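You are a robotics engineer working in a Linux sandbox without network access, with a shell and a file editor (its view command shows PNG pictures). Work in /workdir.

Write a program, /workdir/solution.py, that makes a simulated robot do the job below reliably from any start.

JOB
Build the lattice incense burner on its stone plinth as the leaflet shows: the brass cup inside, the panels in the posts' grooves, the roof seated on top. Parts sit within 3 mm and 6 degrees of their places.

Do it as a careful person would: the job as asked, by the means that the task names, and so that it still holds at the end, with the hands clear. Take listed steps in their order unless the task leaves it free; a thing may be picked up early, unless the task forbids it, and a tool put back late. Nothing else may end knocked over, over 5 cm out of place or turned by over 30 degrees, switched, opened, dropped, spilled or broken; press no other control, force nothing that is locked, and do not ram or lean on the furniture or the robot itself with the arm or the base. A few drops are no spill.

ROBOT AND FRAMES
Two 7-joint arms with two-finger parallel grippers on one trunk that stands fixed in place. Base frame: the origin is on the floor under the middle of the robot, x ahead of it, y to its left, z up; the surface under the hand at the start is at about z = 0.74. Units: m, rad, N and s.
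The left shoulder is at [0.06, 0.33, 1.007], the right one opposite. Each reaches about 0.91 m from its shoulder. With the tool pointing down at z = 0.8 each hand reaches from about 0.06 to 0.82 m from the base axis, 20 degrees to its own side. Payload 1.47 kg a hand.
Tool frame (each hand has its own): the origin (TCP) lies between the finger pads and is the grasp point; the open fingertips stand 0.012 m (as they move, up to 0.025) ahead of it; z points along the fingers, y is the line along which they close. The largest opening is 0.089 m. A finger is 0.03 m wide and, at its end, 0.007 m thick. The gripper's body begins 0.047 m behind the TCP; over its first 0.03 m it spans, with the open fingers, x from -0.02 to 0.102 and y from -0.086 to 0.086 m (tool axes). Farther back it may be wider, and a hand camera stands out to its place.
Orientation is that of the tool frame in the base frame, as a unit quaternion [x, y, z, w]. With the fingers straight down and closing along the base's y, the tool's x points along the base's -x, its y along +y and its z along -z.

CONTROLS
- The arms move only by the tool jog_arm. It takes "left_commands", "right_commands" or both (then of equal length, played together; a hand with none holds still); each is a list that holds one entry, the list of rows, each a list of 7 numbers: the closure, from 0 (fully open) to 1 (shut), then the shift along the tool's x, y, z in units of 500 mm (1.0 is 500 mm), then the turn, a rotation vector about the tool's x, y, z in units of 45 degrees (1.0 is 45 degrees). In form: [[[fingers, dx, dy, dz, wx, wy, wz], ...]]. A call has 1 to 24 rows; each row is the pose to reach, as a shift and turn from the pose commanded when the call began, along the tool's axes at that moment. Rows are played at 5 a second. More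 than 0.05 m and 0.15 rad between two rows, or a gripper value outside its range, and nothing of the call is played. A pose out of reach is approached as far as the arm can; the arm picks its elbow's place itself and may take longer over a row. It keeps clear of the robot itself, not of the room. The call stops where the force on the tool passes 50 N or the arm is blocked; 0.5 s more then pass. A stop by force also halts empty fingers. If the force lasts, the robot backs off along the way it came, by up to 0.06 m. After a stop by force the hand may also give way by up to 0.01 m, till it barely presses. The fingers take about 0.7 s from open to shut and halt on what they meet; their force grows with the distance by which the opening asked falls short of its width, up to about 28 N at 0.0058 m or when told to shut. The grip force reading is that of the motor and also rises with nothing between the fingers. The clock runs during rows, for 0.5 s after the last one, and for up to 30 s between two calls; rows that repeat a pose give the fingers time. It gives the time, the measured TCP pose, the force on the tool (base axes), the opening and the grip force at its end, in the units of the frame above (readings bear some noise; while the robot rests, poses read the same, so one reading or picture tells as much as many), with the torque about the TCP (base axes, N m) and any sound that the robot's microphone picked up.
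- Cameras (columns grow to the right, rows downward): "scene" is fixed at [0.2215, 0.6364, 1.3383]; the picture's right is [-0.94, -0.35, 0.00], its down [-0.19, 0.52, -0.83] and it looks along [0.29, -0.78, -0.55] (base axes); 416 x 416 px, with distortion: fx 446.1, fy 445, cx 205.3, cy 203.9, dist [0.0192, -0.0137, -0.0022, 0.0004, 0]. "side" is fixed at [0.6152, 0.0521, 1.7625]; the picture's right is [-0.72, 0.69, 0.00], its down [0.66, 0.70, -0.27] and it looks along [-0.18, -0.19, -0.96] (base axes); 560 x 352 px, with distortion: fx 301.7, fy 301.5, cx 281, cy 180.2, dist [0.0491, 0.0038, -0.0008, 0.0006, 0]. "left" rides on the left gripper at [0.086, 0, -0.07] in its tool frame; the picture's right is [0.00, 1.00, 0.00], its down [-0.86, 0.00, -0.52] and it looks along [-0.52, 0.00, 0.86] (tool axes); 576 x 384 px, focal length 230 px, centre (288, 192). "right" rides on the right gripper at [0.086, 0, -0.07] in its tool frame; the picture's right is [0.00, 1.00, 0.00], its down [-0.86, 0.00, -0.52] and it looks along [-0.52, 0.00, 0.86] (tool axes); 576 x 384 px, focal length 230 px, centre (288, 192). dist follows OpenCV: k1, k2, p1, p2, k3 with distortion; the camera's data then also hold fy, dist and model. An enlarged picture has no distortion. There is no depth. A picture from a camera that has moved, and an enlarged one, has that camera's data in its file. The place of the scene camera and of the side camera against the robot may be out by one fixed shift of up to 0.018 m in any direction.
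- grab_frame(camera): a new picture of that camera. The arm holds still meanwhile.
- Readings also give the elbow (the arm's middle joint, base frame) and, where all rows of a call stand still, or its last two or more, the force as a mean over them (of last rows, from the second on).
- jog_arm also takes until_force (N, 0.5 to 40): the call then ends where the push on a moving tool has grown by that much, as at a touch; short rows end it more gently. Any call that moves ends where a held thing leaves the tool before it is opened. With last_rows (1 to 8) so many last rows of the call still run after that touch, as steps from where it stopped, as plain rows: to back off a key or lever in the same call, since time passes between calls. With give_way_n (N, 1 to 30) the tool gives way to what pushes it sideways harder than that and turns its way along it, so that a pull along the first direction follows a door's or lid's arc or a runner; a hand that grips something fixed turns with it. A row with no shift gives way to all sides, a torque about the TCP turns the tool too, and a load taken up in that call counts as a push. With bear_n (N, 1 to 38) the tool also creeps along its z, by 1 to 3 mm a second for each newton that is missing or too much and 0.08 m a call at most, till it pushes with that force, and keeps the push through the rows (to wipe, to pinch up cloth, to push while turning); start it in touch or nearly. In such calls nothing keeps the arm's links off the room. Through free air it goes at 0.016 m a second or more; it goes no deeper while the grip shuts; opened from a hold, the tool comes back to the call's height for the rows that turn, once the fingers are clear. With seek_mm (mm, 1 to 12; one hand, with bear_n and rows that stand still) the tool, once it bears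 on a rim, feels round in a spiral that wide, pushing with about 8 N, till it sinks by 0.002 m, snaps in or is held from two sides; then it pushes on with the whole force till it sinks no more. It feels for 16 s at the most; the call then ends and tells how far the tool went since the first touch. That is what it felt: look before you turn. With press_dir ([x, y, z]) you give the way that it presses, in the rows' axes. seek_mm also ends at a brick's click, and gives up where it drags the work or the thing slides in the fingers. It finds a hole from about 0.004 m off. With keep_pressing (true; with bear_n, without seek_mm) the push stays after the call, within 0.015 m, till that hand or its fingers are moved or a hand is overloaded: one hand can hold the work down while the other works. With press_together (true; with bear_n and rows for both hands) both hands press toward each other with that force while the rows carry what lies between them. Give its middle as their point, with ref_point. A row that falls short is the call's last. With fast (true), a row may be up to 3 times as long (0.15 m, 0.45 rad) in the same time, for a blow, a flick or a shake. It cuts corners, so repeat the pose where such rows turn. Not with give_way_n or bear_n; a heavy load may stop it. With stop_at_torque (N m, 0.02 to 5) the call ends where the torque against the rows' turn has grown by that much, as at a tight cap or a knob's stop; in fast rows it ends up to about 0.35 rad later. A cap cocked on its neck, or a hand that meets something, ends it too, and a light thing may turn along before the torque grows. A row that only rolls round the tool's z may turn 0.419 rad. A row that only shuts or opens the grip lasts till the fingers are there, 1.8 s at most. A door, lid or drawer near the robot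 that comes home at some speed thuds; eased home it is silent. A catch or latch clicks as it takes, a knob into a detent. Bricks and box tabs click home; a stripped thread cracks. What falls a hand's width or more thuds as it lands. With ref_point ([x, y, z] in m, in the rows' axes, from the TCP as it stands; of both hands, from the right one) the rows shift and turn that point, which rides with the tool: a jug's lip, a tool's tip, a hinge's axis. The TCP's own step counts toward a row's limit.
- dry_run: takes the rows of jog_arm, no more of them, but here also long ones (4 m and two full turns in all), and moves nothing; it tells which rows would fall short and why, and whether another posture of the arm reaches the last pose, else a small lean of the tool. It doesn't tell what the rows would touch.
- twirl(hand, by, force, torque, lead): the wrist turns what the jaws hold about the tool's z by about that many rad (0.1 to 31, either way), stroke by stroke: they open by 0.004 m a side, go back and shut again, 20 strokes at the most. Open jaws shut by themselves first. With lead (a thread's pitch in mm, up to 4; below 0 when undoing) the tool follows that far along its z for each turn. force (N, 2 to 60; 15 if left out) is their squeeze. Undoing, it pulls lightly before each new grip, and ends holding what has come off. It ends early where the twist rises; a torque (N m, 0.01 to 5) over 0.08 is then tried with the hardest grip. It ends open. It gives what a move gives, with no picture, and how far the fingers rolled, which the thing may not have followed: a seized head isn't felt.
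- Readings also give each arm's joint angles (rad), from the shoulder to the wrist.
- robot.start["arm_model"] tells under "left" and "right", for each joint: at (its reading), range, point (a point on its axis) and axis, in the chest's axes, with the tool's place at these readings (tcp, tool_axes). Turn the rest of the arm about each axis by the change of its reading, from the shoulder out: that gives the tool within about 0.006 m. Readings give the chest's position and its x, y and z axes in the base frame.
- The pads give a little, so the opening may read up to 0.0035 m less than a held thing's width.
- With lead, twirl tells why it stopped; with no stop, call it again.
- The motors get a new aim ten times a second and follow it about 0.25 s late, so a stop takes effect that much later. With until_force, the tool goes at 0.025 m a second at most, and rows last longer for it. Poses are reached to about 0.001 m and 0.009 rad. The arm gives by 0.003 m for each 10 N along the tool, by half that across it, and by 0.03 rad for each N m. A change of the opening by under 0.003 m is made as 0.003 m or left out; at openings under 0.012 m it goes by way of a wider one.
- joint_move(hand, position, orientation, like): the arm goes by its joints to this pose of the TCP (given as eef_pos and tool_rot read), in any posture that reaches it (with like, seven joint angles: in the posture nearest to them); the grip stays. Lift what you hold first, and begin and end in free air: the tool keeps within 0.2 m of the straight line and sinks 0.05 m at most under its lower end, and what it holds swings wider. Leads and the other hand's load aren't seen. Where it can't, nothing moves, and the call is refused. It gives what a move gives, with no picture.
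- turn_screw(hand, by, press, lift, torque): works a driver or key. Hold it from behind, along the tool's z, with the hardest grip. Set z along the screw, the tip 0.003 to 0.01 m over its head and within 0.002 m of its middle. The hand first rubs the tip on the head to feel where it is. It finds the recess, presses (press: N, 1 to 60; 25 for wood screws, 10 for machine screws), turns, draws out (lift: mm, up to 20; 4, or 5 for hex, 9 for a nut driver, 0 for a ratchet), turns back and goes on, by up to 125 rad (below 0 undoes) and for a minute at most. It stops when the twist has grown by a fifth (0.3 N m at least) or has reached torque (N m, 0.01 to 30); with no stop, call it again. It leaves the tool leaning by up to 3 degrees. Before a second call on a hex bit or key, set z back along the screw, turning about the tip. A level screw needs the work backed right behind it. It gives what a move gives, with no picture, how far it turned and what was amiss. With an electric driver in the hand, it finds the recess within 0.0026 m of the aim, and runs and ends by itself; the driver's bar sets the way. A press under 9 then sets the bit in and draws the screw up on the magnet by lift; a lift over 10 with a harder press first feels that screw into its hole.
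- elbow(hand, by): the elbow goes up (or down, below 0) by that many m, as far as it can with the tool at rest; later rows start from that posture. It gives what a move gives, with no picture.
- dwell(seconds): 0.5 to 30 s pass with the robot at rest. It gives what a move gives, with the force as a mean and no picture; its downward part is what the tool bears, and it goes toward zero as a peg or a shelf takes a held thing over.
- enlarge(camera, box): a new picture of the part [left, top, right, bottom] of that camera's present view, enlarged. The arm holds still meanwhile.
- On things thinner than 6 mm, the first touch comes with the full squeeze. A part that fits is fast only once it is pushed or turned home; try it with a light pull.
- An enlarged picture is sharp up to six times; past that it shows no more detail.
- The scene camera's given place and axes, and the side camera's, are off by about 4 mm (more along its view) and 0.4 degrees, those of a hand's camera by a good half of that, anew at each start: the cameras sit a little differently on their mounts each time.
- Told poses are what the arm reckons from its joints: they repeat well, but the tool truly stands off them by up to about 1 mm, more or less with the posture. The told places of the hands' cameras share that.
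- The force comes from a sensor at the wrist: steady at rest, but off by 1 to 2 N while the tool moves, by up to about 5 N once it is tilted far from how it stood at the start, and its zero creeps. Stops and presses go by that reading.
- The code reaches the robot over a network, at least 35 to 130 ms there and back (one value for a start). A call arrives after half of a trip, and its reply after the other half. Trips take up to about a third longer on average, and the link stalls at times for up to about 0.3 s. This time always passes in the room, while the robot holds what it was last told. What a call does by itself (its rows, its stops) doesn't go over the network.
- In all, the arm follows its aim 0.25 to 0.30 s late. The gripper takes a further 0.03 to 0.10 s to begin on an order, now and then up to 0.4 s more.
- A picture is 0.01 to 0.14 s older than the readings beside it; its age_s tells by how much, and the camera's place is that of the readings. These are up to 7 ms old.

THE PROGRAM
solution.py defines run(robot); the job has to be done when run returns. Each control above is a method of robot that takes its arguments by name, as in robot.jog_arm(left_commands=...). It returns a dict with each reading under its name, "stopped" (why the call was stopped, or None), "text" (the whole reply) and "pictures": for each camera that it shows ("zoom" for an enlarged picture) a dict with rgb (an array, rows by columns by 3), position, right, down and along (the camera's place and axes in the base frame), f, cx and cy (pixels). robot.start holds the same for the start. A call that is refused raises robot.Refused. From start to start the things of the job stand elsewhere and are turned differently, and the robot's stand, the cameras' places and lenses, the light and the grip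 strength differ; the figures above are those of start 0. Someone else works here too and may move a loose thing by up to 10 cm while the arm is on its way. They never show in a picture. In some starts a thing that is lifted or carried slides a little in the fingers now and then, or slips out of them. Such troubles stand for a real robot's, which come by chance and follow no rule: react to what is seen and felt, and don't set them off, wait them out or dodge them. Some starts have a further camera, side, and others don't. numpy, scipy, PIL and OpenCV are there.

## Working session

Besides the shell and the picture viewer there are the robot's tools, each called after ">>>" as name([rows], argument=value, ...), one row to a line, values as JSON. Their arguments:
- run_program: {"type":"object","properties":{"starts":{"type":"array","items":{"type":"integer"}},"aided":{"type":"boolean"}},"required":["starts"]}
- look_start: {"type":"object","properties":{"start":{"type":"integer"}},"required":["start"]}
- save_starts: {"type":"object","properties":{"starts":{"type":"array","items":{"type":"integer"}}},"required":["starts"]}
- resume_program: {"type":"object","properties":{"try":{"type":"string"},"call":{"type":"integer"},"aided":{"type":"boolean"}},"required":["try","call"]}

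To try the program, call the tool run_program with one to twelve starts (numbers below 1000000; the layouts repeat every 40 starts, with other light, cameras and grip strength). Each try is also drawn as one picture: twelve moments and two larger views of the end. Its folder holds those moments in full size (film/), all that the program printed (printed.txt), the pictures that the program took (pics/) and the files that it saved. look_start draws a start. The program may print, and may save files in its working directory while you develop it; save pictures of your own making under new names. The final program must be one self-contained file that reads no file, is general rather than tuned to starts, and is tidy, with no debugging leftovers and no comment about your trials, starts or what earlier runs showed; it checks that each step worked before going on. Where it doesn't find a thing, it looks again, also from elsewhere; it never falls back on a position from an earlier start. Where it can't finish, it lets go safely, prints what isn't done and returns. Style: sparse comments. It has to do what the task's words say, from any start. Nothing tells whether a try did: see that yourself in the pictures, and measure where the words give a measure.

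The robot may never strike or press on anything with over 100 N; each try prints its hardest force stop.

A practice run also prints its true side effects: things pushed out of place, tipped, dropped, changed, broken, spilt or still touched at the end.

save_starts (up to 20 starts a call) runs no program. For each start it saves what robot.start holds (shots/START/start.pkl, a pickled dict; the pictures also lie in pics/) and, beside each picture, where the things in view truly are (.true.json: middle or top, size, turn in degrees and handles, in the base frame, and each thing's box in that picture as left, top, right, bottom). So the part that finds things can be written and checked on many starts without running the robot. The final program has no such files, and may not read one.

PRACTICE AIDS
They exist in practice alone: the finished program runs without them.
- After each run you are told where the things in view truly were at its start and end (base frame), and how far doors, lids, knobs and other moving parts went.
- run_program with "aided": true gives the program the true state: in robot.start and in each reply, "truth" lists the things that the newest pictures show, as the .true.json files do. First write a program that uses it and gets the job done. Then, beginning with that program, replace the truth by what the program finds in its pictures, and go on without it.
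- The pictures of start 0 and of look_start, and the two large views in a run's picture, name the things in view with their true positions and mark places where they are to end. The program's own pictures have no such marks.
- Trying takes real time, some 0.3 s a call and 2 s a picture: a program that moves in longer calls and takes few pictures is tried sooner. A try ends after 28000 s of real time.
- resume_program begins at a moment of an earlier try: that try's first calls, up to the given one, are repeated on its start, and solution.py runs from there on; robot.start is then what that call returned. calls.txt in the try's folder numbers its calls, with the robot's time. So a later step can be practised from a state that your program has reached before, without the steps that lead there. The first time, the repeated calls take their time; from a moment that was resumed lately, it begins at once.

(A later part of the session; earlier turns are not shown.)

```bash
cd /workdir; cat src/4_task.py
```

```text
# ---------------------------------------------------------------- the parts

# The tool's pose on the part, the part's width there, the opening on the way in, how much is
# against this grip, and how far short of its seat the part has to be let go.
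Grip = namedtuple('Grip', 'T width gape cost short')
Plan = namedtuple('Plan', 'arm source grip goal')


def grips(sides, width, gape, spots, cost=0.0, short=0, frame=pose()):
    """Grips from so many sides; a spot is the tool's tilt and its fingertips' x and z in the frame. Lengths in mm."""
    tools = [frame @ pointing((x * MM, 0, z * MM), 0, tilt) @ pose(-fingertip(width * MM) * UP) for tilt, x, z in spots]
    return [Grip(side @ T, width * MM, gape * MM, cost, short * MM) for side in spins(pose(), sides) for T in tools]


def from_above(z):
    return [(t, 24 * np.sin(t), z + 17 * abs(np.sin(t))) for t in (-0.45, -0.3, -0.15, 0, *np.arange(0.1, 0.85, 0.07))]


def slantwise(x, *zs):
    """Spots for a part that lies flat: the pads' lowest corner reaches x past its middle plane."""
    return [(s * t, s * (x - 15.5 * abs(np.cos(t))), z - 15.5 * np.sin(t))
            for s in (-1, 1) for t in (*np.arange(0.5, 1.25, 0.1), PI / 2) for z in zs]


def all_round(*zs):
    return [(t, 6 * np.sin(t), z - 6 * np.cos(t)) for t in np.arange(-3, 3.2, 0.2) for z in zs]


class Kind:
    """A kind of part. It fits its seats in so many turns and looks the same after each of its flips.
    It must rise by lift to come free, is set in by depth, and is felt to catch at the force touch.
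    Its spare grips serve only to bring it to one of its rests on the table."""

    def __init__(self, name, shape, seats, turns, lift, depth, touch, grips, spare=(), flips=(), rests=(), faces=4):
        self.name, self.shape, self.seats, self.turns, self.lift, self.depth = name, shape, seats, turns, lift * MM, depth * MM
        self.touch, self.grips, self.spare, self.round = touch, grips, [*grips, *spare], shape is CUP
        self.middle = shape.middle()
        self.flips = [pose(self.middle, turn) @ pose(-self.middle) for turn in [(0, 0, 0), *flips]]
        self.rests = [[grounded(shape, T @ pose(-self.middle)) for T in spins(pose(turn=turn), faces if any(turn) else 1)]
                      for turn in rests]


def grounded(shape, T):
    return raised(T, TABLE - shape.at(T).hull()[:, 2].min())


STANDING, FLAT = (0, 0, 0), (PI / 2, 0, 0)
BY_EDGES = [grip for short in (20, 30, 45)
            for grip in grips(2, 73, 88.8, slantwise(1.8, 74), 2 + short / 100, short, pose(turn=UP * PI / 2))]
BY_MARGIN = [grip for x, z, short in ((0, 64, 0), (-21, 64, 35), (21, 64, 35))
             for grip in grips(2, 5, 16, [(t, x + 6 * np.sin(t), z) for t in np.arange(-0.7, 1.15, 0.15)], 1 + short / 30, short)]
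BY_SIDES = grips(2, 5, 16, [(s * t, -s * 18, z) for s in (-1, 1) for t in np.arange(0.5, 1.6, 0.15) for z in range(20, 70, 8)], 3)
BY_RIM = [grip for turn, reach in ((0, 48.5), (PI / 4, 67)) for s in (-1, 1)
          for grip in grips(4, 13, 29, [(0, 0, reach)], 0.5 + turn, 0, upright(6.5 * MM * UP, turn) @ pose(turn=(s * PI / 2, 0, 0)))]
KINDS = cup, post, panel, roof = (
    Kind('cup', CUP, [CUP_SEAT], turns=12, lift=15, depth=6, touch=6, grips=grips(12, 40, 62, from_above(8)),
         spare=grips(12, 40, 56, all_round(5, 19), 0.5), rests=(STANDING, FLAT)),
    Kind('post', POST, POST_SEATS, turns=1, lift=22, depth=18, touch=6, grips=grips(4, 20, 42, from_above(66)),
         spare=grips(4, 20, 32, slantwise(8, 93, 77, 62), 0.5) + grips(4, 20, 27, slantwise(-2, 93, 77, 62), 1.2),
         flips=[np.array([1, 1, 0]) * PI / 2 ** 0.5], rests=(STANDING, FLAT)),
    Kind('panel', PANEL, PANEL_SEATS, turns=2, lift=28, depth=84, touch=3,
         grips=grips(2, 5, 22, from_above(38)) + grips(2, 5, 22, from_above(46), 0.1) + BY_MARGIN + BY_EDGES,
         spare=BY_SIDES, flips=[(PI, 0, 0)], rests=(FLAT, STANDING, (0, PI / 2, 0)), faces=2),
    Kind('roof', ROOF, [ROOF_SEAT], turns=4, lift=15, depth=6, touch=6, grips=grips(8, 24, 52, from_above(30)),
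         spare=BY_RIM, rests=(STANDING, (0.62, 0, 0))))

RACKS = (('post holder', POST_HOLDER, post, POST_SLOTS, block(10, 10, 0, 102) + prism(rectangle(10, 10), 102, 1.5)),
         ('panel holder', PANEL_HOLDER, panel, PANEL_SLOTS, PANEL))


class Thing:
    """Something on the table. A part's base is the holder or the plinth that it stands in."""

    def __init__(self, name, shape, T, kind=None, base=None):
        self.name, self.shape, self.T, self.kind, self.base = name, shape, T, kind, base
        self.seat, self.tries, self.tried = None, 0, []

    def placed(self):
        return self.shape.at(self.T)

    def middle(self):
        return apply(self.T, self.shape.middle())


# ---------------------------------------------------------------- the job

class Builder:
    def __init__(self, robot):
        self.arms = [Arm(robot, 'left'), Arm(robot, 'right')]
        self.table = Thing('table', TABLETOP, pose(TABLE * UP))
        self.things, self.parts, self.stations = [], [], []
        self.plinth = self.at_first = self.area = None
        self.arm = self.part = self.grip = self.held = None

    # ---- what stands where

    def known(self, *without):
        return [t for t in self.things if t not in without and not (t is self.part and self.held is not None)]

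    def world(self, *without):
        return join(t.placed() for t in self.known(*without)).solid()

    def obstacles(self, *without):
        return self.world(*without) + TABLETOP.at(raised(self.table.T, -1.5 * MM))

    def members(self, base):
        return [part for part in self.parts if part.base is base]

    def loaded(self, base):
        """The base with the parts that stand in it, in its own frame."""
        return base.shape + join(part.shape.at(inv(base.T) @ part.T) for part in self.members(base))

    def shift(self, base, T):
        for part in self.members(base):
            part.T = T @ inv(base.T) @ part.T
        base.T = T

    def best_of(self, views, shape, period, centre, radius, test=lambda T: True):
        fits = []
        for T in sweep(views, shape, period, centre, radius):
            if test(T):
                T = search(views, shape, T, (3 * MM, 3 * MM, 0, 0, 0, 0.03 * (period > 0.1)))
                fits.append(fit(views, shape, T, (3 * MM, 3 * MM, 0, 0, 0, 0.05 * (period > 0.1))))
        return max(fits, key=lambda f: f[1], default=(None, 0.0))

    def find_free(self, views, kind, centre):
        """The cup or the roof, standing on the table."""
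        def coloured(T):
            red, green, blue = colour(views, apply(T, circle(*((16, 22) if kind is cup else (5, 50)), 12).points))
            return min(red, green) > 1.25 * blue if kind is cup else red > 1.8 * green

        T, match = self.best_of(views, kind.shape, 0.01 if kind.round else PI / 2, centre, 0.54, coloured)
        return T if match > 0.45 else None

    def overview(self, stations):
        views = []
        for arm, T in stations:
            if not arm.calibrated:
                self.travel(arm, pointing(T[:3, 3], 0, 0.8), OPEN)
                arm.calibrate()
            self.travel(arm, T, OPEN)
            views.append(arm.look())
        return views

    def survey(self):
        views = []
        for x, ys in ((0.60, (0.44, 0.25, 0.06)), (0.46, (0.58, 0.35, 0.12))):
            stations = [(arm, pointing((x, y * arm.sign, 1.06), 0, 0.42)) for arm in self.arms for y in ys]
            views, self.stations = views + self.overview(stations), self.stations + stations
            plinth, match = self.best_of(views, PLINTH, PI / 2, (0.55, 0), 0.42)
            if match < 0.45:
                continue
            free = [self.find_free(views, kind, plinth[:3, 3]) for kind in (cup, roof)]
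            racks = [self.best_of(views, holder + join(shape.at(s) for s in slots), PI, plinth[:3, 3], 0.48)
                     for _, holder, _, slots, shape in RACKS]
            if all(T is not None for T in free) and min(match for _, match in racks) > 0.3:
                break
        else:
            raise Trouble('the kit was not found')
        self.plinth = Thing('plinth', PLINTH, upright(plinth[:3, 3], wrap(yaw_of(plinth), PI / 2)))
        self.parts = [Thing(kind.name, kind.shape, T, kind) for kind, T in zip((cup, roof), free)]
        self.things = [self.plinth]
        for (name, holder, kind, slots, _), (T, _) in zip(RACKS, racks):
            self.things.append(Thing(name, holder, T))
            self.parts += [Thing(kind.name, kind.shape, T @ slot, kind, self.things[-1]) for slot in slots]
        self.things += self.parts
        hull = self.world().hull()[:, :2]
        self.area = hull.min(0), hull.max(0)
        T = search(views, LEAFLET, pose(plinth[:3, 3] + [0.18, 0, 0]), (0.1, 0.25, 0, 0, 0, 0.2), self.world(), step=8 * MM)
        self.things.append(Thing('leaflet', LEAFLET, search(views, LEAFLET, T, (0.008, 0.012, 0, 0, 0, 0.03), self.world())))
        self.at_first = views, [Thing(t.name, t.shape, t.T) for t in (self.table, *self.things)]

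    def locate(self, arm, part, turns=1):
        """Measures a part that is about where it was last seen, in the best of so many turns."""
        views, solids, frame = [arm.look(part.placed().points)], self.world(part), pose(part.middle())
        turn, fits = 0.08 * (not part.kind.round or lean_of(part.T) > 0.3), []
        for T in spins(part.T, turns):
            T = search(views, part.shape, T, (6 * MM, 6 * MM, 0, 0, 0, turn), solids, frame, MM)
            fits.append(fit(views, part.shape, T, (3 * MM, 3 * MM, 0.2 * MM, 0.004, 0.004, turn), solids, frame))
        T, match = max(fits, key=lambda f: f[1] + 0.04 * (f is fits[0]))
        if match < 0.4:
            raise Trouble(f'the {part.name} is not where it was')
        part.T = T

    def read_grooves(self, part):
        top = apply(part.T, (0, 0, 0.102))
        arm = self.nearest(top)
        self.travel(arm, arm.over(top, 0.17), OPEN)
        self.locate(arm, part, 4)

    def measure_plinth(self, arm):
        burner = self.loaded(self.plinth)
        for tilt, distance in ((0.5, 0.26), (0.7, 0.3), (0.35, 0.3)):
            self.travel(arm, arm.over(apply(self.plinth.T, 2 * burner.middle()), distance, tilt), OPEN)
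            if not arm.calibrated:
                arm.calibrate()
            views, solids = [arm.look(burner.at(self.plinth.T).points)], self.world(self.plinth, *self.members(self.plinth))
            T = search(views, burner, self.plinth.T, (6 * MM, 6 * MM, 0, 0, 0, 0.04), solids)
            T, match = fit(views, burner, T, (3 * MM, 3 * MM, 3 * MM, 0, 0, 0.05), solids)
            if match > 0.45:
                self.shift(self.plinth, T)
                if arm.calibrated:
                    return

    def fault(self, part):
        """How far a part is off its seat, as a share of what is allowed."""
        off, middle = inv(self.plinth.T @ part.seat) @ part.T, part.kind.middle
        turn = 0 if part.kind.round else wrap(yaw_of(off), 2 * PI / part.kind.turns)
        return max(norm(apply(off, middle) - middle) / (3 * MM), np.hypot(lean_of(off), turn) / np.radians(6))

    def check_seat(self, views, part, rise):
        """Measures a part in its seat or up to rise above it. Returns whether it sits well."""
        solids, seat = self.world(part), self.plinth.T @ part.seat
        play, lean = {cup: (1.5 * MM, 0.02), post: (0.3 * MM, 0.015), panel: (0.5 * MM, 0.015), roof: (2 * MM, 0.03)}[part.kind]
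        sigmas = (play, play, 0.4 * MM, lean, lean, 0 if part.kind.round else 0.03)
        part.T, match = fit(views, part.shape, seat, sigmas, solids)
        if rise:
            high = search(views, part.shape, raised(seat, rise / 2), (play, play, rise / 2, 0, 0, 0), solids, step=MM)
            high, better = fit(views, part.shape, high, sigmas, solids)
            if better > match + 0.08:
                part.T, match = high, better
        return match > 0.35 and self.fault(part) < 0.9

    def inspect(self, arm, newest):
        """Looks at the burner, twice if in doubt; a part that sits badly counts as loose again."""
        doubted = [newest] if newest.kind is roof else self.members(self.plinth)
        for tilt in (0.5, 0.7):
            self.travel(arm, arm.over(apply(self.plinth.T, (0, 0, 0.1)), 0.24, tilt), OPEN)
            views = [arm.look(self.loaded(self.plinth).at(self.plinth.T).points)]
            self.shift(self.plinth, fit(views, PLINTH, self.plinth.T, (2 * MM, 2 * MM, MM, 0, 0, 0.01), self.world(self.plinth))[0])
            views += self.side_views(arm)
            doubted = [part for part in doubted if not self.check_seat(views, part, (self.grip.short + 8 * MM) * (part is newest))]
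            if not doubted:
                return
        for part in doubted:
            part.base = None

    # ---- looking for what has moved

    @cached_property
    def colours(self):
        views, (table, *things) = self.at_first
        patch = box(*np.transpose(self.area) / MM, (-50, 0))
        return Colours(views, [Thing(table.name, patch, table.T), *things])

    def follow(self, views, base):
        """Finds the plinth or a holder anew, if it no longer stands where it did."""
        shape, solids = self.loaded(base), self.world(base, *self.members(base))
        _, stayed = fit(views, shape, base.T, (MM, MM, 0, 0, 0, 0.01), solids)
        turned = upright((0, 0, 0), yaw_of(base.T) - PI / 4)
        T, moved = self.best_of(views, shape.at(turned), PI / 2, base.T[:3, 3], 0.28)
        if moved > max(0.3, stayed + 0.1):
            self.shift(base, T @ turned)

    def spots(self, views, part):
        """Where the part's colour has turned up since the first look, likeliest first."""
        low, high = self.area
        axes = [np.arange(a, b, 6 * MM) for a, b in zip((*(low - 0.15), TABLE + 3 * MM), (*(high + 0.15), TABLE + 0.16))]
        grid = np.stack(np.meshgrid(*axes), -1)
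        now, then = (self.colours.clue(*seen, part.name)(grid.reshape(len(grid), -1, 3)).reshape(grid.shape[:3])
                     for seen in ((views, [self.table, *self.known(part)]), self.at_first))
        heat = ndimage.gaussian_filter(np.maximum(now - ndimage.maximum_filter(np.maximum(then, 0), 3), 0), 1.5)
        for _ in range(3):
            spot = grid.reshape(-1, 3)[heat.argmax()]
            heat[norm(grid - spot, axis=3) < 0.07] = 0
            yield spot

    def examine(self, part, spot):
        """Looks closely at the spot from all the sides that the nearer hand can get to. Returns whether the part is there."""
        arm, views = self.nearest(spot), []
        for turn, tilt in ((0, 1.05), (-1.8, -0.1), (0, 0.5), (0, -0.1), (1.8, -0.1)):
            T = arm.over(spot, 0.32, tilt, arm.bearing(spot) + turn)
            self.make_room(arm, T)
            if self.room(T, OPEN, self.obstacles()) > 0.02 and arm.can_follow([T]):
                self.travel(arm, T, OPEN)
                views.append(arm.look([spot], 0.04 + norm(np.ptp(part.shape.points, axis=0)) / 2))
< truncated lines 279-429 >
...part), self.area
        spans = 0.35 * np.diag(np.ptp(part.shape.hull(), axis=0))
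        contacts = apply(part.T, part.kind.middle + np.r_[0 * spans[:1], spans, -spans]) - MM * UP
        shares = (0.15, 0.3, 0.5, 0.75, 1)

        def gap(shift):
            return part.shape.at(pose(shift + 3 * MM * UP) @ part.T).gap(others, 0.05)

        def promise(shift):
            end = middle + shift
            return gap(shift) - 0.3 * norm(end - self.nearest(end).shoulder) - norm(end[:2] - np.clip(end[:2], low, high))

        def starts(way):
            for contact in contacts:
                behind = contact - np.outer(np.arange(0, 0.13, 0.002), way)
                tips = behind[np.min([part.placed().distances(behind + z * UP) for z in (0, 0.01, 0.02, 0.03)], axis=0) > 0.006][:11:5]
                for tip, heading, tilt in itertools.product(tips[others.distances(tips) > 0.008], np.arange(12) * PI / 6, (0.1, 0.5, 0.9)):
                    T = inv(part.T) @ pointing(tip, heading, tilt) @ pose((0.0155, 0, -fingertip(0)))
                    yield Grip(T, 0, 0, 10 * norm(tip - contact) + 20 * abs(np.cross(contact - middle, way)[2]), 0)

        shifts = [length * T[:3, 0] for length in (0.05, 0.09) for T in spins(pose(), 24)]
        for shift in sorted((s for s in shifts if min(gap(share * s) for share in shares) > 0.5 * MM), key=promise)[::-1]:
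            for cost, plan in itertools.islice(self.plans(part, list(starts(shift / norm(shift))), [pose(shift) @ part.T], 0, 1), 6):
                if all(self.room(pose(share * shift) @ part.T @ plan.grip.T, 0, others) > 2 * MM for share in shares):
                    yield cost, plan

    def choose(self, kind):
        """The next part of this kind and its seat, so that all of them can be reached; a part once tried comes first."""
        parts = [part for part in self.parts if part.kind is kind and part.base is not self.plinth]
        seats = [seat for seat in kind.seats if not any(part.seat is seat for part in self.members(self.plinth))]
        for part in parts:
            for seat in seats:
                if norm(part.middle() - apply(self.plinth.T @ seat, kind.middle)) < 0.015:
                    return part, seat
        costs = [[next(self.seatings(part, seat), [9])[0] for part in parts] for seat in seats]
        order = min(itertools.permutations(range(len(parts))), key=lambda o: sum(costs[s][p] ** 2 for s, p in enumerate(o)))
        return max(((parts[p], seat) for seat, p in zip(seats, order)), key=lambda pair: pair[0].tries)

    def first_feasible(self, plans, depth):
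        """The first plan that an arm's joints allow, if need be after a change of its posture."""
        parked = set()
        for _, plan in itertools.islice(plans, 40):
            arm = plan.arm
            source, target = plan.source @ plan.grip.T, raised(plan.goal @ plan.grip.T, plan.grip.short)
            over_source, over_target = (arm.within_reach(raised(T, 1.0 - T[2, 3])) for T in (source, target))
            route = [over_source, source, over_source, over_target, raised(target, depth - plan.grip.short + 0.006), target]
            self.make_room(arm, target)
            self.make_room(arm, source)
            if arm not in parked and (arm.wound() or not arm.can_follow(route)):
                parked.add(arm)
                self.park(arm)
            if arm not in parked or arm.can_follow(route):
                return plan
        return None

    # ---- picking and placing

    def take(self, part, plan):
        """Picks the part up. Returns False if it proves to face another way than was planned for."""
        arm, grip = self.arm, self.grip = plan.arm, plan.grip
        part.T = plan.source
        self.travel(arm, arm.within_reach(part.T @ grip.T @ pose(-0.06 * UP)), grip.gape)
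        self.locate(arm, part, 4 if part.kind is post else 1)
        if norm(turn_of(inv(plan.source) @ part.T)) > 0.5:
            return False
        part.tried.append(part.T @ grip.T)
        ready = part.T @ grip.T @ pose(-0.055 * UP)
        arm.move(arm.within_reach(ready))
        if arm.move(part.T @ grip.T, 0.01, touch=6):
            arm.move(arm.within_reach(ready), 0.02)
            raise Trouble(f'the fingers did not get round the {part.name}')
        self.locate(arm, part)
        arm.move(part.T @ grip.T)
        arm.grip(0)
        if abs(arm.opening - grip.width) > 3 * MM:
            arm.grip(grip.gape)
            raise Trouble(f'the {part.name} was not gripped')
        self.part, self.held, part.base = part, self.centred(inv(arm.tool) @ part.T, inv(grip.T)), None
        arm.move(raised(arm.aim, part.kind.lift), 0.01)
        return True

    @staticmethod
    def centred(held, meant):
        """The pads centre and square a part; along them it stays as it stood."""
        pitch = turn_of(held @ inv(meant))[1]
        T = pose(turn=(0, pitch, 0)) @ meant
        T[:3, 3] = held[:3, 3] * [1, 0, 1]
        return T

    def measure_held(self, arm, views):
        """Measures the part in the fingers, in case it has slid."""
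        part, tool = self.part, views[0].tool
        frame, solids = upright(tool[:3, 3], heading_of(tool)), self.world()
        roll, spin = (0.02, 0.02) if self.grip.short else {cup: (0.01, 0), roof: (0.01, 0.1)}.get(part.kind, (0.004, 0.004))
        sigmas = (2 * MM, 0.4 * MM, 2 * MM, roll, 0.03, spin)
        T, match = fit(views, part.shape, tool @ self.held, sigmas, solids, frame)
        slid = search(views, part.shape, raised(T, -0.012), (0.012, 0, 0.024, 0, 0.3, 0), solids, frame, 2 * MM)
        slid, better = fit(views, part.shape, slid, sigmas, solids, frame)
        if better > match + 0.08:
            T, match = slid, better
        if match < 0.3 or abs(arm.opening - self.grip.width) > 3 * MM:
            raise Trouble(f'the {part.name} is no longer held well')
        self.held = inv(tool) @ T

    def fit_burner(self, views, span=0.0):
        burner = self.loaded(self.plinth)
        solids = self.part.shape.at(self.arm.tool @ self.held).solid() if self.held is not None else Shape()
        T = search(views, burner, self.plinth.T, (span, span, span, 0, 0, 0), solids)
        T, match = fit(views, burner, T, (2 * MM, 2 * MM, 0.5 * MM + span / 2, 0, 0, 0.005), solids)
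        return T if match > 0.5 else None

    def lookout(self, arm):
        """From where this hand watches the burner, slantwise to both of its sides."""
        heading = arm.sign * np.radians(115)
        return pointing(apply(upright(self.plinth.T[:3, 3], heading), (0.31, 0, 0.26)), heading, -0.5)

    def side_views(self, arm, *subjects):
        """Pictures by the other hand, with its camera's place corrected so that the burner fits them."""
        other = self.other(arm)
        if norm(other.aim - self.lookout(other)) > 0.03:
            if not self.clear_of(self.lookout(other), arm.aim) or not other.can_follow([self.lookout(other)]):
                return []
            self.go(other, self.lookout(other), OPEN)
        views = [other.look(points) for points in (self.loaded(self.plinth).at(self.plinth.T).points, *subjects)]
        for view in views:
            view.hand += (hand(arm.opening) + HOUSING).at(arm.tool)
        T = self.fit_burner(views[:1], 3 * MM)
        if T is None:
            return []
        for view in views:
            view.camera = self.plinth.T @ inv(T) @ view.camera
        return views

    def sight(self, arm):
        """Measures the burner and the held part against each other."""
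        held = self.part.shape.at(arm.tool @ self.held).points
        views = [arm.look(held), arm.look(self.loaded(self.plinth).at(self.plinth.T).points, 0.005)]
        T = self.fit_burner(views)
        if T is not None:
            self.shift(self.plinth, T)
        from_side = self.side_views(arm, held)
        if T is None and not from_side:
            raise Trouble('the plinth is not where it was')
        self.measure_held(arm, views[:1] + from_side[1:])

    def mouth(self, goal):
        """The seat in the world, moved to where the tops of the posts round it stand."""
        T = self.plinth.T @ goal
        near = [part for part in self.members(self.plinth) if part.kind is post and norm(part.T[:2, 3] - T[:2, 3]) < 0.07]
        if self.part.kind not in (panel, roof) or not near:
            return T
        meant = np.array([apply(self.plinth.T @ part.seat, (0, 0, 0.102))[:2] @ [1, 1j] for part in near])
        tops = np.array([apply(part.T, (0, 0, 0.102))[:2] @ [1, 1j] for part in near])
        shift, turn = (tops - meant).mean(), np.angle(((tops - tops.mean()) * (meant - meant.mean()).conj()).sum())
        return pose((shift.real, shift.imag, 0)) @ T @ upright((0, 0, 0), turn)

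    def put(self, arm, goal):
        """Lowers the held part into its seat by touch; where it catches, it is lifted and aimed anew."""
        kind, short = self.part.kind, self.grip.short

        def tool(height, nudge=(0, 0)):
            return raised(self.mouth(goal) @ pose((*nudge, 0)), height) @ inv(self.held)

        def height():
            return (arm.tool @ self.held)[2, 3] - self.mouth(goal)[2, 3]

        def lower(to, step, force):
            return height() > to and arm.move(raised(arm.aim, to - height()), step, force)

        self.travel(arm, arm.within_reach(tool(kind.depth + 0.028)))
        self.sight(arm)
        for nudge in np.array([(0, 0), (0, 0), (1, 0), (-1, 0), (0, 1), (0, -1), (0, 0)]) * MM:
            arm.move(tool(kind.depth + 0.006), 0.01)
            self.sight(arm)
            arm.move(tool(kind.depth + 0.003, nudge), 0.01)
            lower(max(kind.depth - 0.008, -0.003), 0.001, kind.touch)
            if height() < kind.depth - 0.003:
                lower(short + 0.005, 0.003, 8)
                lower(short - 0.003, 0.001, 7)
                if height() > short + 1.5 * MM:
                    lower(short - 0.002, 0.001, 14)
            self.sight(arm)
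            if height() < short + 2 * MM:
                return
            arm.move(raised(arm.aim, kind.depth + 0.006 - height()), 0.01)
        raise Trouble(f'the {kind.name} did not go in')

    def release(self, arm, away=UP):
        self.part.T, self.held = arm.tool @ self.held, None
        arm.grip(self.grip.gape)
        arm.move(arm.within_reach(pose(0.055 * away) @ arm.aim), 0.02)

    def set_down(self, arm):
        """Lowers the held part until it meets something, and lets go."""
        height = self.part.shape.at(arm.tool @ self.held).hull()[:, 2].min() - TABLE
        arm.move(raised(arm.aim, -height - 0.006), 0.002, touch=4)
        self.release(arm, -arm.aim[:3, 2])

    def install(self, part, seat):
        """Seats the part. Like the next two, it returns False if there is no way to."""
        plan = self.first_feasible(self.seatings(part, seat), part.kind.depth)
        if plan and self.take(part, plan):
            self.put(plan.arm, inv(self.plinth.T) @ plan.goal)
            self.release(plan.arm)
            part.seat, part.base = seat, self.plinth
            self.inspect(plan.arm, part)
        return bool(plan)

    def move_aside(self, part, seat):
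        """Sets the part on a free place, from where it can be gripped better."""
        for rests in part.kind.rests:
            plan = self.first_feasible(self.asides(part, seat, rests), 0.02)
            if plan and self.take(part, plan):
                self.travel(plan.arm, plan.arm.within_reach(raised(plan.goal, 0.026) @ inv(self.held)))
                self.set_down(plan.arm)
                self.confirm(part)
            if plan:
                return True
        return False

    def push(self, part):
        plan = self.first_feasible(self.pushes(part), 0)
        if plan:
            arm, start = plan.arm, part.T @ plan.grip.T
            part.tried.append(start)
            self.travel(arm, arm.within_reach(start @ pose(-0.05 * UP)), 0)
            if not arm.move(start, 0.01, touch=5) or norm(arm.tool[:3, 3] - start[:3, 3]) < 3 * MM:
                arm.move(pose(plan.goal[:3, 3] - part.T[:3, 3]) @ arm.aim, 0.01, touch=8)
                part.T = arm.tool @ inv(plan.grip.T)
            arm.move(arm.within_reach(arm.aim @ pose(-0.05 * UP)), 0.02)
            self.confirm(part)
        return bool(plan)

    def confirm(self, part):
        if not self.examine(part, part.middle()):
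            raise Trouble(f'the {part.name} is not where it was left')

    def holding(self):
        if self.held is not None:
            self.arm.play([self.arm.aim] * 4)
            if self.arm.opening < MM:
                self.held = None
        return self.held is not None

    def let_go(self):
        """Empties the hand after trouble: what it still holds goes on a free place, else on what is below."""
        arm = self.arm
        if self.holding():
            tools = [T @ inv(self.held) for rests in self.part.kind.rests for T in self.places(self.part, rests)]
            for T in sorted(tools, key=arm.strain)[:40]:
                if arm.strain(T, 0.04) < np.inf and self.room(raised(T, 0.04), self.grip.gape, self.obstacles()) > 0.02:
                    with suppress(Trouble):
                        self.travel(arm, raised(T, 0.04))
                    break
        if self.holding():
            self.set_down(arm)

    def recover(self, part):
        for shift in ((0, 0, 0), (-0.08, 0.05, 0), (0.05, -0.05, 0)):
            try:
                self.let_go()
                return self.seek(part, shift)
            except Trouble as trouble:
                last = trouble
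        raise last

    def build(self):
        self.survey()
        for arm in self.arms[::-1]:
            self.measure_plinth(arm)
        for part in self.members(self.things[1]):
            try:
                self.read_grooves(part)
            except Trouble:
                self.recover(part)
        while loose := [part.kind for part in self.parts if part.base is not self.plinth]:
            part, seat = self.choose(min(loose, key=KINDS.index))
            part.tries += 1
            if part.tries > 15:
                raise Trouble(f'the {part.name} could not be seated')
            try:
                if self.install(part, seat) or self.move_aside(part, seat) or self.push(part):
                    continue
            except Trouble:
                self.recover(part)
                continue
            raise Trouble(f'the {part.name} can not be gripped where it lies')


def run(robot):
    builder = Builder(robot)
    try:
        builder.build()
    except Trouble as trouble:
        missing = [part.name for part in builder.parts if part.base is not builder.plinth]
        print(f'Not finished: {trouble}. Not in place: {", ".join(missing) or "any part"}.')
    for arm in builder.arms:
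        try:
            builder.park(arm)
        except Trouble as trouble:
            print(f'The {arm.side} hand could not be parked: {trouble}.')
```

```bash
cd /workdir; sed -n 275,432p src/4_task.py
```

```text
            self.make_room(arm, T)
            if self.room(T, OPEN, self.obstacles()) > 0.02 and arm.can_follow([T]):
                self.travel(arm, T, OPEN)
                views.append(arm.look([spot], 0.04 + norm(np.ptp(part.shape.points, axis=0)) / 2))
        if len(views) < 2:
            return False
        clue = self.colours.clue(views, [self.table, *self.known(part)], part.name, -0.3)
        T, match, filled = find_pose(views, part.shape, clue, spot, self.world(part), part.T)
        if match < 0.4 or filled < 0.1:
            return False
        if part.kind is cup and upturned(views, T, self.world(part)):
            T = T @ pose(2 * cup.middle, (PI, 0, 0))
        part.T = self.settled(part, T)
        return True

    def seek(self, part, shift):
        """Looks over the whole table, from places shifted by so much, for a part that fell or was moved."""
        for arm in self.arms:
            self.park(arm)
        views = self.overview([(arm, pose(shift) @ T) for arm, T in self.stations])
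        for base in self.things[:3]:
            self.follow(views, base)
        part.base = None
        if not any(self.examine(part, spot) for spot in itertools.chain(self.spots(views, part), [part.middle()])):
            raise Trouble(f'the {part.name} was not found again')
        self.measure_plinth(self.nearest(self.plinth.T[:3, 3]))

    @staticmethod
    def settled(part, T):
        """The pose made level and put on the table where it nearly is so."""
        middle = part.kind.middle
        if part.kind.round:
            T = T @ pose(turn=np.arctan2(T[2, 1], T[2, 0]) * UP)
        axis = max(np.r_[T[:3, :3].T, -T[:3, :3].T], key=lambda a: a[2])
        if axis[2] > np.cos(0.05):
            T = pose(apply(T, middle), np.cross(axis, UP)) @ pose(-apply(T, middle)) @ T
        low = grounded(part.shape, T)
        return low if T[2, 3] - low[2, 3] < 3 * MM else T

    # ---- moving about

    def other(self, arm):
        return self.arms[arm is self.arms[0]]

    def nearest(self, point):
        return min(self.arms, key=lambda arm: norm(point - arm.shoulder))

    def room(self, T, opening, obstacles):
        """Distance from the hand at T, and from what it holds, to the obstacles."""
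        body = hand(opening) + HOUSING + (self.part.shape.at(self.held).solid() if self.held is not None else Shape())
        return body.at(T).gap(obstacles)

    def make_room(self, arm, goal):
        """Sends the other arm to rest, unless it watches from where it is not in the way."""
        other = self.other(arm)
        watching = self.plinth and norm(other.aim - self.lookout(other)) < 0.03
        apart = watching and arm.sign * (goal[1, 3] - self.plinth.T[1, 3]) > -0.06 and self.clear_of(other.aim, goal)
        if not apart and norm(other.aim - other.rest) > 0.05:
            self.go(other, other.rest)

    @staticmethod
    def clear_of(one, other):
        """Whether two hands at these poses are well apart."""
        return min(norm(apply(one, -a * UP) - apply(other, -b * UP)) for a in (0, 0.25) for b in (0, 0.25)) > 0.2

    def travel(self, arm, goal, opening=None):
        self.make_room(arm, goal)
        self.go(arm, goal, opening)

    def go(self, arm, goal, opening=None):
        """Goes to the goal over whatever is in the way."""
        obstacles, width = self.obstacles(), arm.opening if opening is None else opening
        wide = 0.02 if self.held is None else 0.027
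        at_goal = self.room(goal, width, obstacles)
        tight = min(wide, 0.9 * self.room(arm.aim, arm.opening, obstacles), 0.9 * at_goal)
        for z in np.arange(min(arm.aim[2, 3], goal[2, 3], 1.1), 1.12, 0.01):
            route = [arm.aim] + [arm.within_reach(raised(T, max(0, z - T[2, 3]))) for T in (arm.aim, goal)] + [goal]
            if all(self.room(T, width, obstacles) > (tight if min(norm(T - arm.aim), norm(T - goal)) < 0.02 else wide)
                   for T in arm.way(route[1], route[2], 0.015)):
                break
        for a, b in zip(route, route[1:]):
            guarded = b is goal and at_goal < 0.025
            if norm(b - a) > 1e-4 and arm.move(b, 0.04 if self.held is None else 0.03, 8 if guarded else None):
                arm.move(a)
                raise Trouble(f'the {arm.side} hand met something')
            if opening is not None:
                arm.grip(opening)

    def park(self, arm):
        """Lifts an empty hand well clear and takes it to its rest, in the roomy posture."""
        try:
            arm.move(arm.within_reach(raised(arm.aim, max(0, 1.0 - arm.aim[2, 3]))))
            self.go(arm, arm.rest, OPEN)
        except Trouble:
            if arm.tool[2, 3] < 0.95:
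                raise
        arm.unwind()

    # ---- planning

    def plans(self, part, grips, goals, depth, flips=None):
        """Ways to bring the part to one of the goals that leave the hand room, easiest first, with their costs."""
        queue, rooms, around, others = [], {}, self.obstacles(), self.obstacles(part)
        for source, grip, arm in itertools.product([part.T @ flip for flip in part.kind.flips[:flips]], grips, self.arms):
            repeats = sum(np.abs(source @ grip.T - T).max() < 0.02 for T in part.tried)
            taking = grip.cost + repeats + arm.strain(source @ grip.T, part.kind.lift)
            for goal in goals if taking < np.inf else ():
                cost = taking + arm.strain(raised(goal @ grip.T, grip.short), depth - grip.short + 0.006)
                if cost < np.inf:
                    queue.append((cost, len(queue), False, Plan(arm, source, grip, goal)))
        heapq.heapify(queue)
        while queue:
            cost, number, checked, plan = heapq.heappop(queue)
            _, source, grip, goal = plan
            if checked:
                yield cost, plan
                continue
            key = id(source), id(grip)
            if key not in rooms:
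                rooms[key] = min(self.room(source @ grip.T @ pose(-back * UP), grip.gape, around) for back in (0, 0.03, 0.06))
            if rooms[key] > 1.5 * MM:
                room = self.room(raised(goal @ grip.T, grip.short), grip.gape, others)
                if room > 0.001 + grip.short / 8:
                    heapq.heappush(queue, (cost + 50 * max(0, 0.01 - rooms[key]) + 20 * max(0, 0.01 - room), number, True, plan))

    def seatings(self, part, seat):
        return self.plans(part, part.kind.grips, spins(self.plinth.T @ seat, part.kind.turns), part.kind.depth)

    def places(self, part, rests):
        """Poses for the part on the emptiest patches of the table within the kit's bounds."""
        low, high = self.area
        xy = np.stack(np.meshgrid(*(np.arange(a + 0.03, b - 0.03, 0.01) for a, b in zip(low, high))), -1).reshape(-1, 2)
        free, chosen = self.world().distances(np.c_[xy, np.full(len(xy), TABLE + 0.01)]), []
        while len(chosen) < 8 and free.max() > norm(part.shape.at(rests[0]).hull()[:, :2], axis=1).max() + 0.015:
            chosen.append(xy[free.argmax()])
            free[norm(xy - chosen[-1], axis=1) < 0.08] = 0
        return [T @ rest for p in chosen for T in spins(pose((*p, 0)), 12) for rest in rests]

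    def asides(self, part, seat, rests):
        """Plans to set the part on a free place in one of these rests, from where it can be taken further."""
        kind, verdicts = part.kind, {}
        for cost, plan in self.plans(part, kind.spare, self.places(part, rests), 0.02):
            if id(plan.goal) not in verdicts:
                if len(verdicts) > 60:
                    return
                there = Thing(part.name, part.shape, plan.goal, kind)
                better = [T @ rest for T in spins(pose(there.middle() * [1, 1, 0]), 12) for rest in kind.rests[0]]
                onward = self.plans(there, kind.spare, [] if rests is kind.rests[0] else better, 0.02)
                verdicts[id(plan.goal)] = any(self.seatings(there, seat)) or any(onward)
            if verdicts[id(plan.goal)]:
                yield cost, plan

    def pushes(self, part):
        """Plans to push the part into the open with the shut fingertips."""
        middle, others, (low, high) = part.middle(), self.world(part), self.area
        spans = 0.35 * np.diag(np.ptp(part.shape.hull(), axis=0))
        contacts = apply(part.T, part.kind.middle + np.r_[0 * spans[:1], spans, -spans]) - MM * UP
        shares = (0.15, 0.3, 0.5, 0.75, 1)
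```

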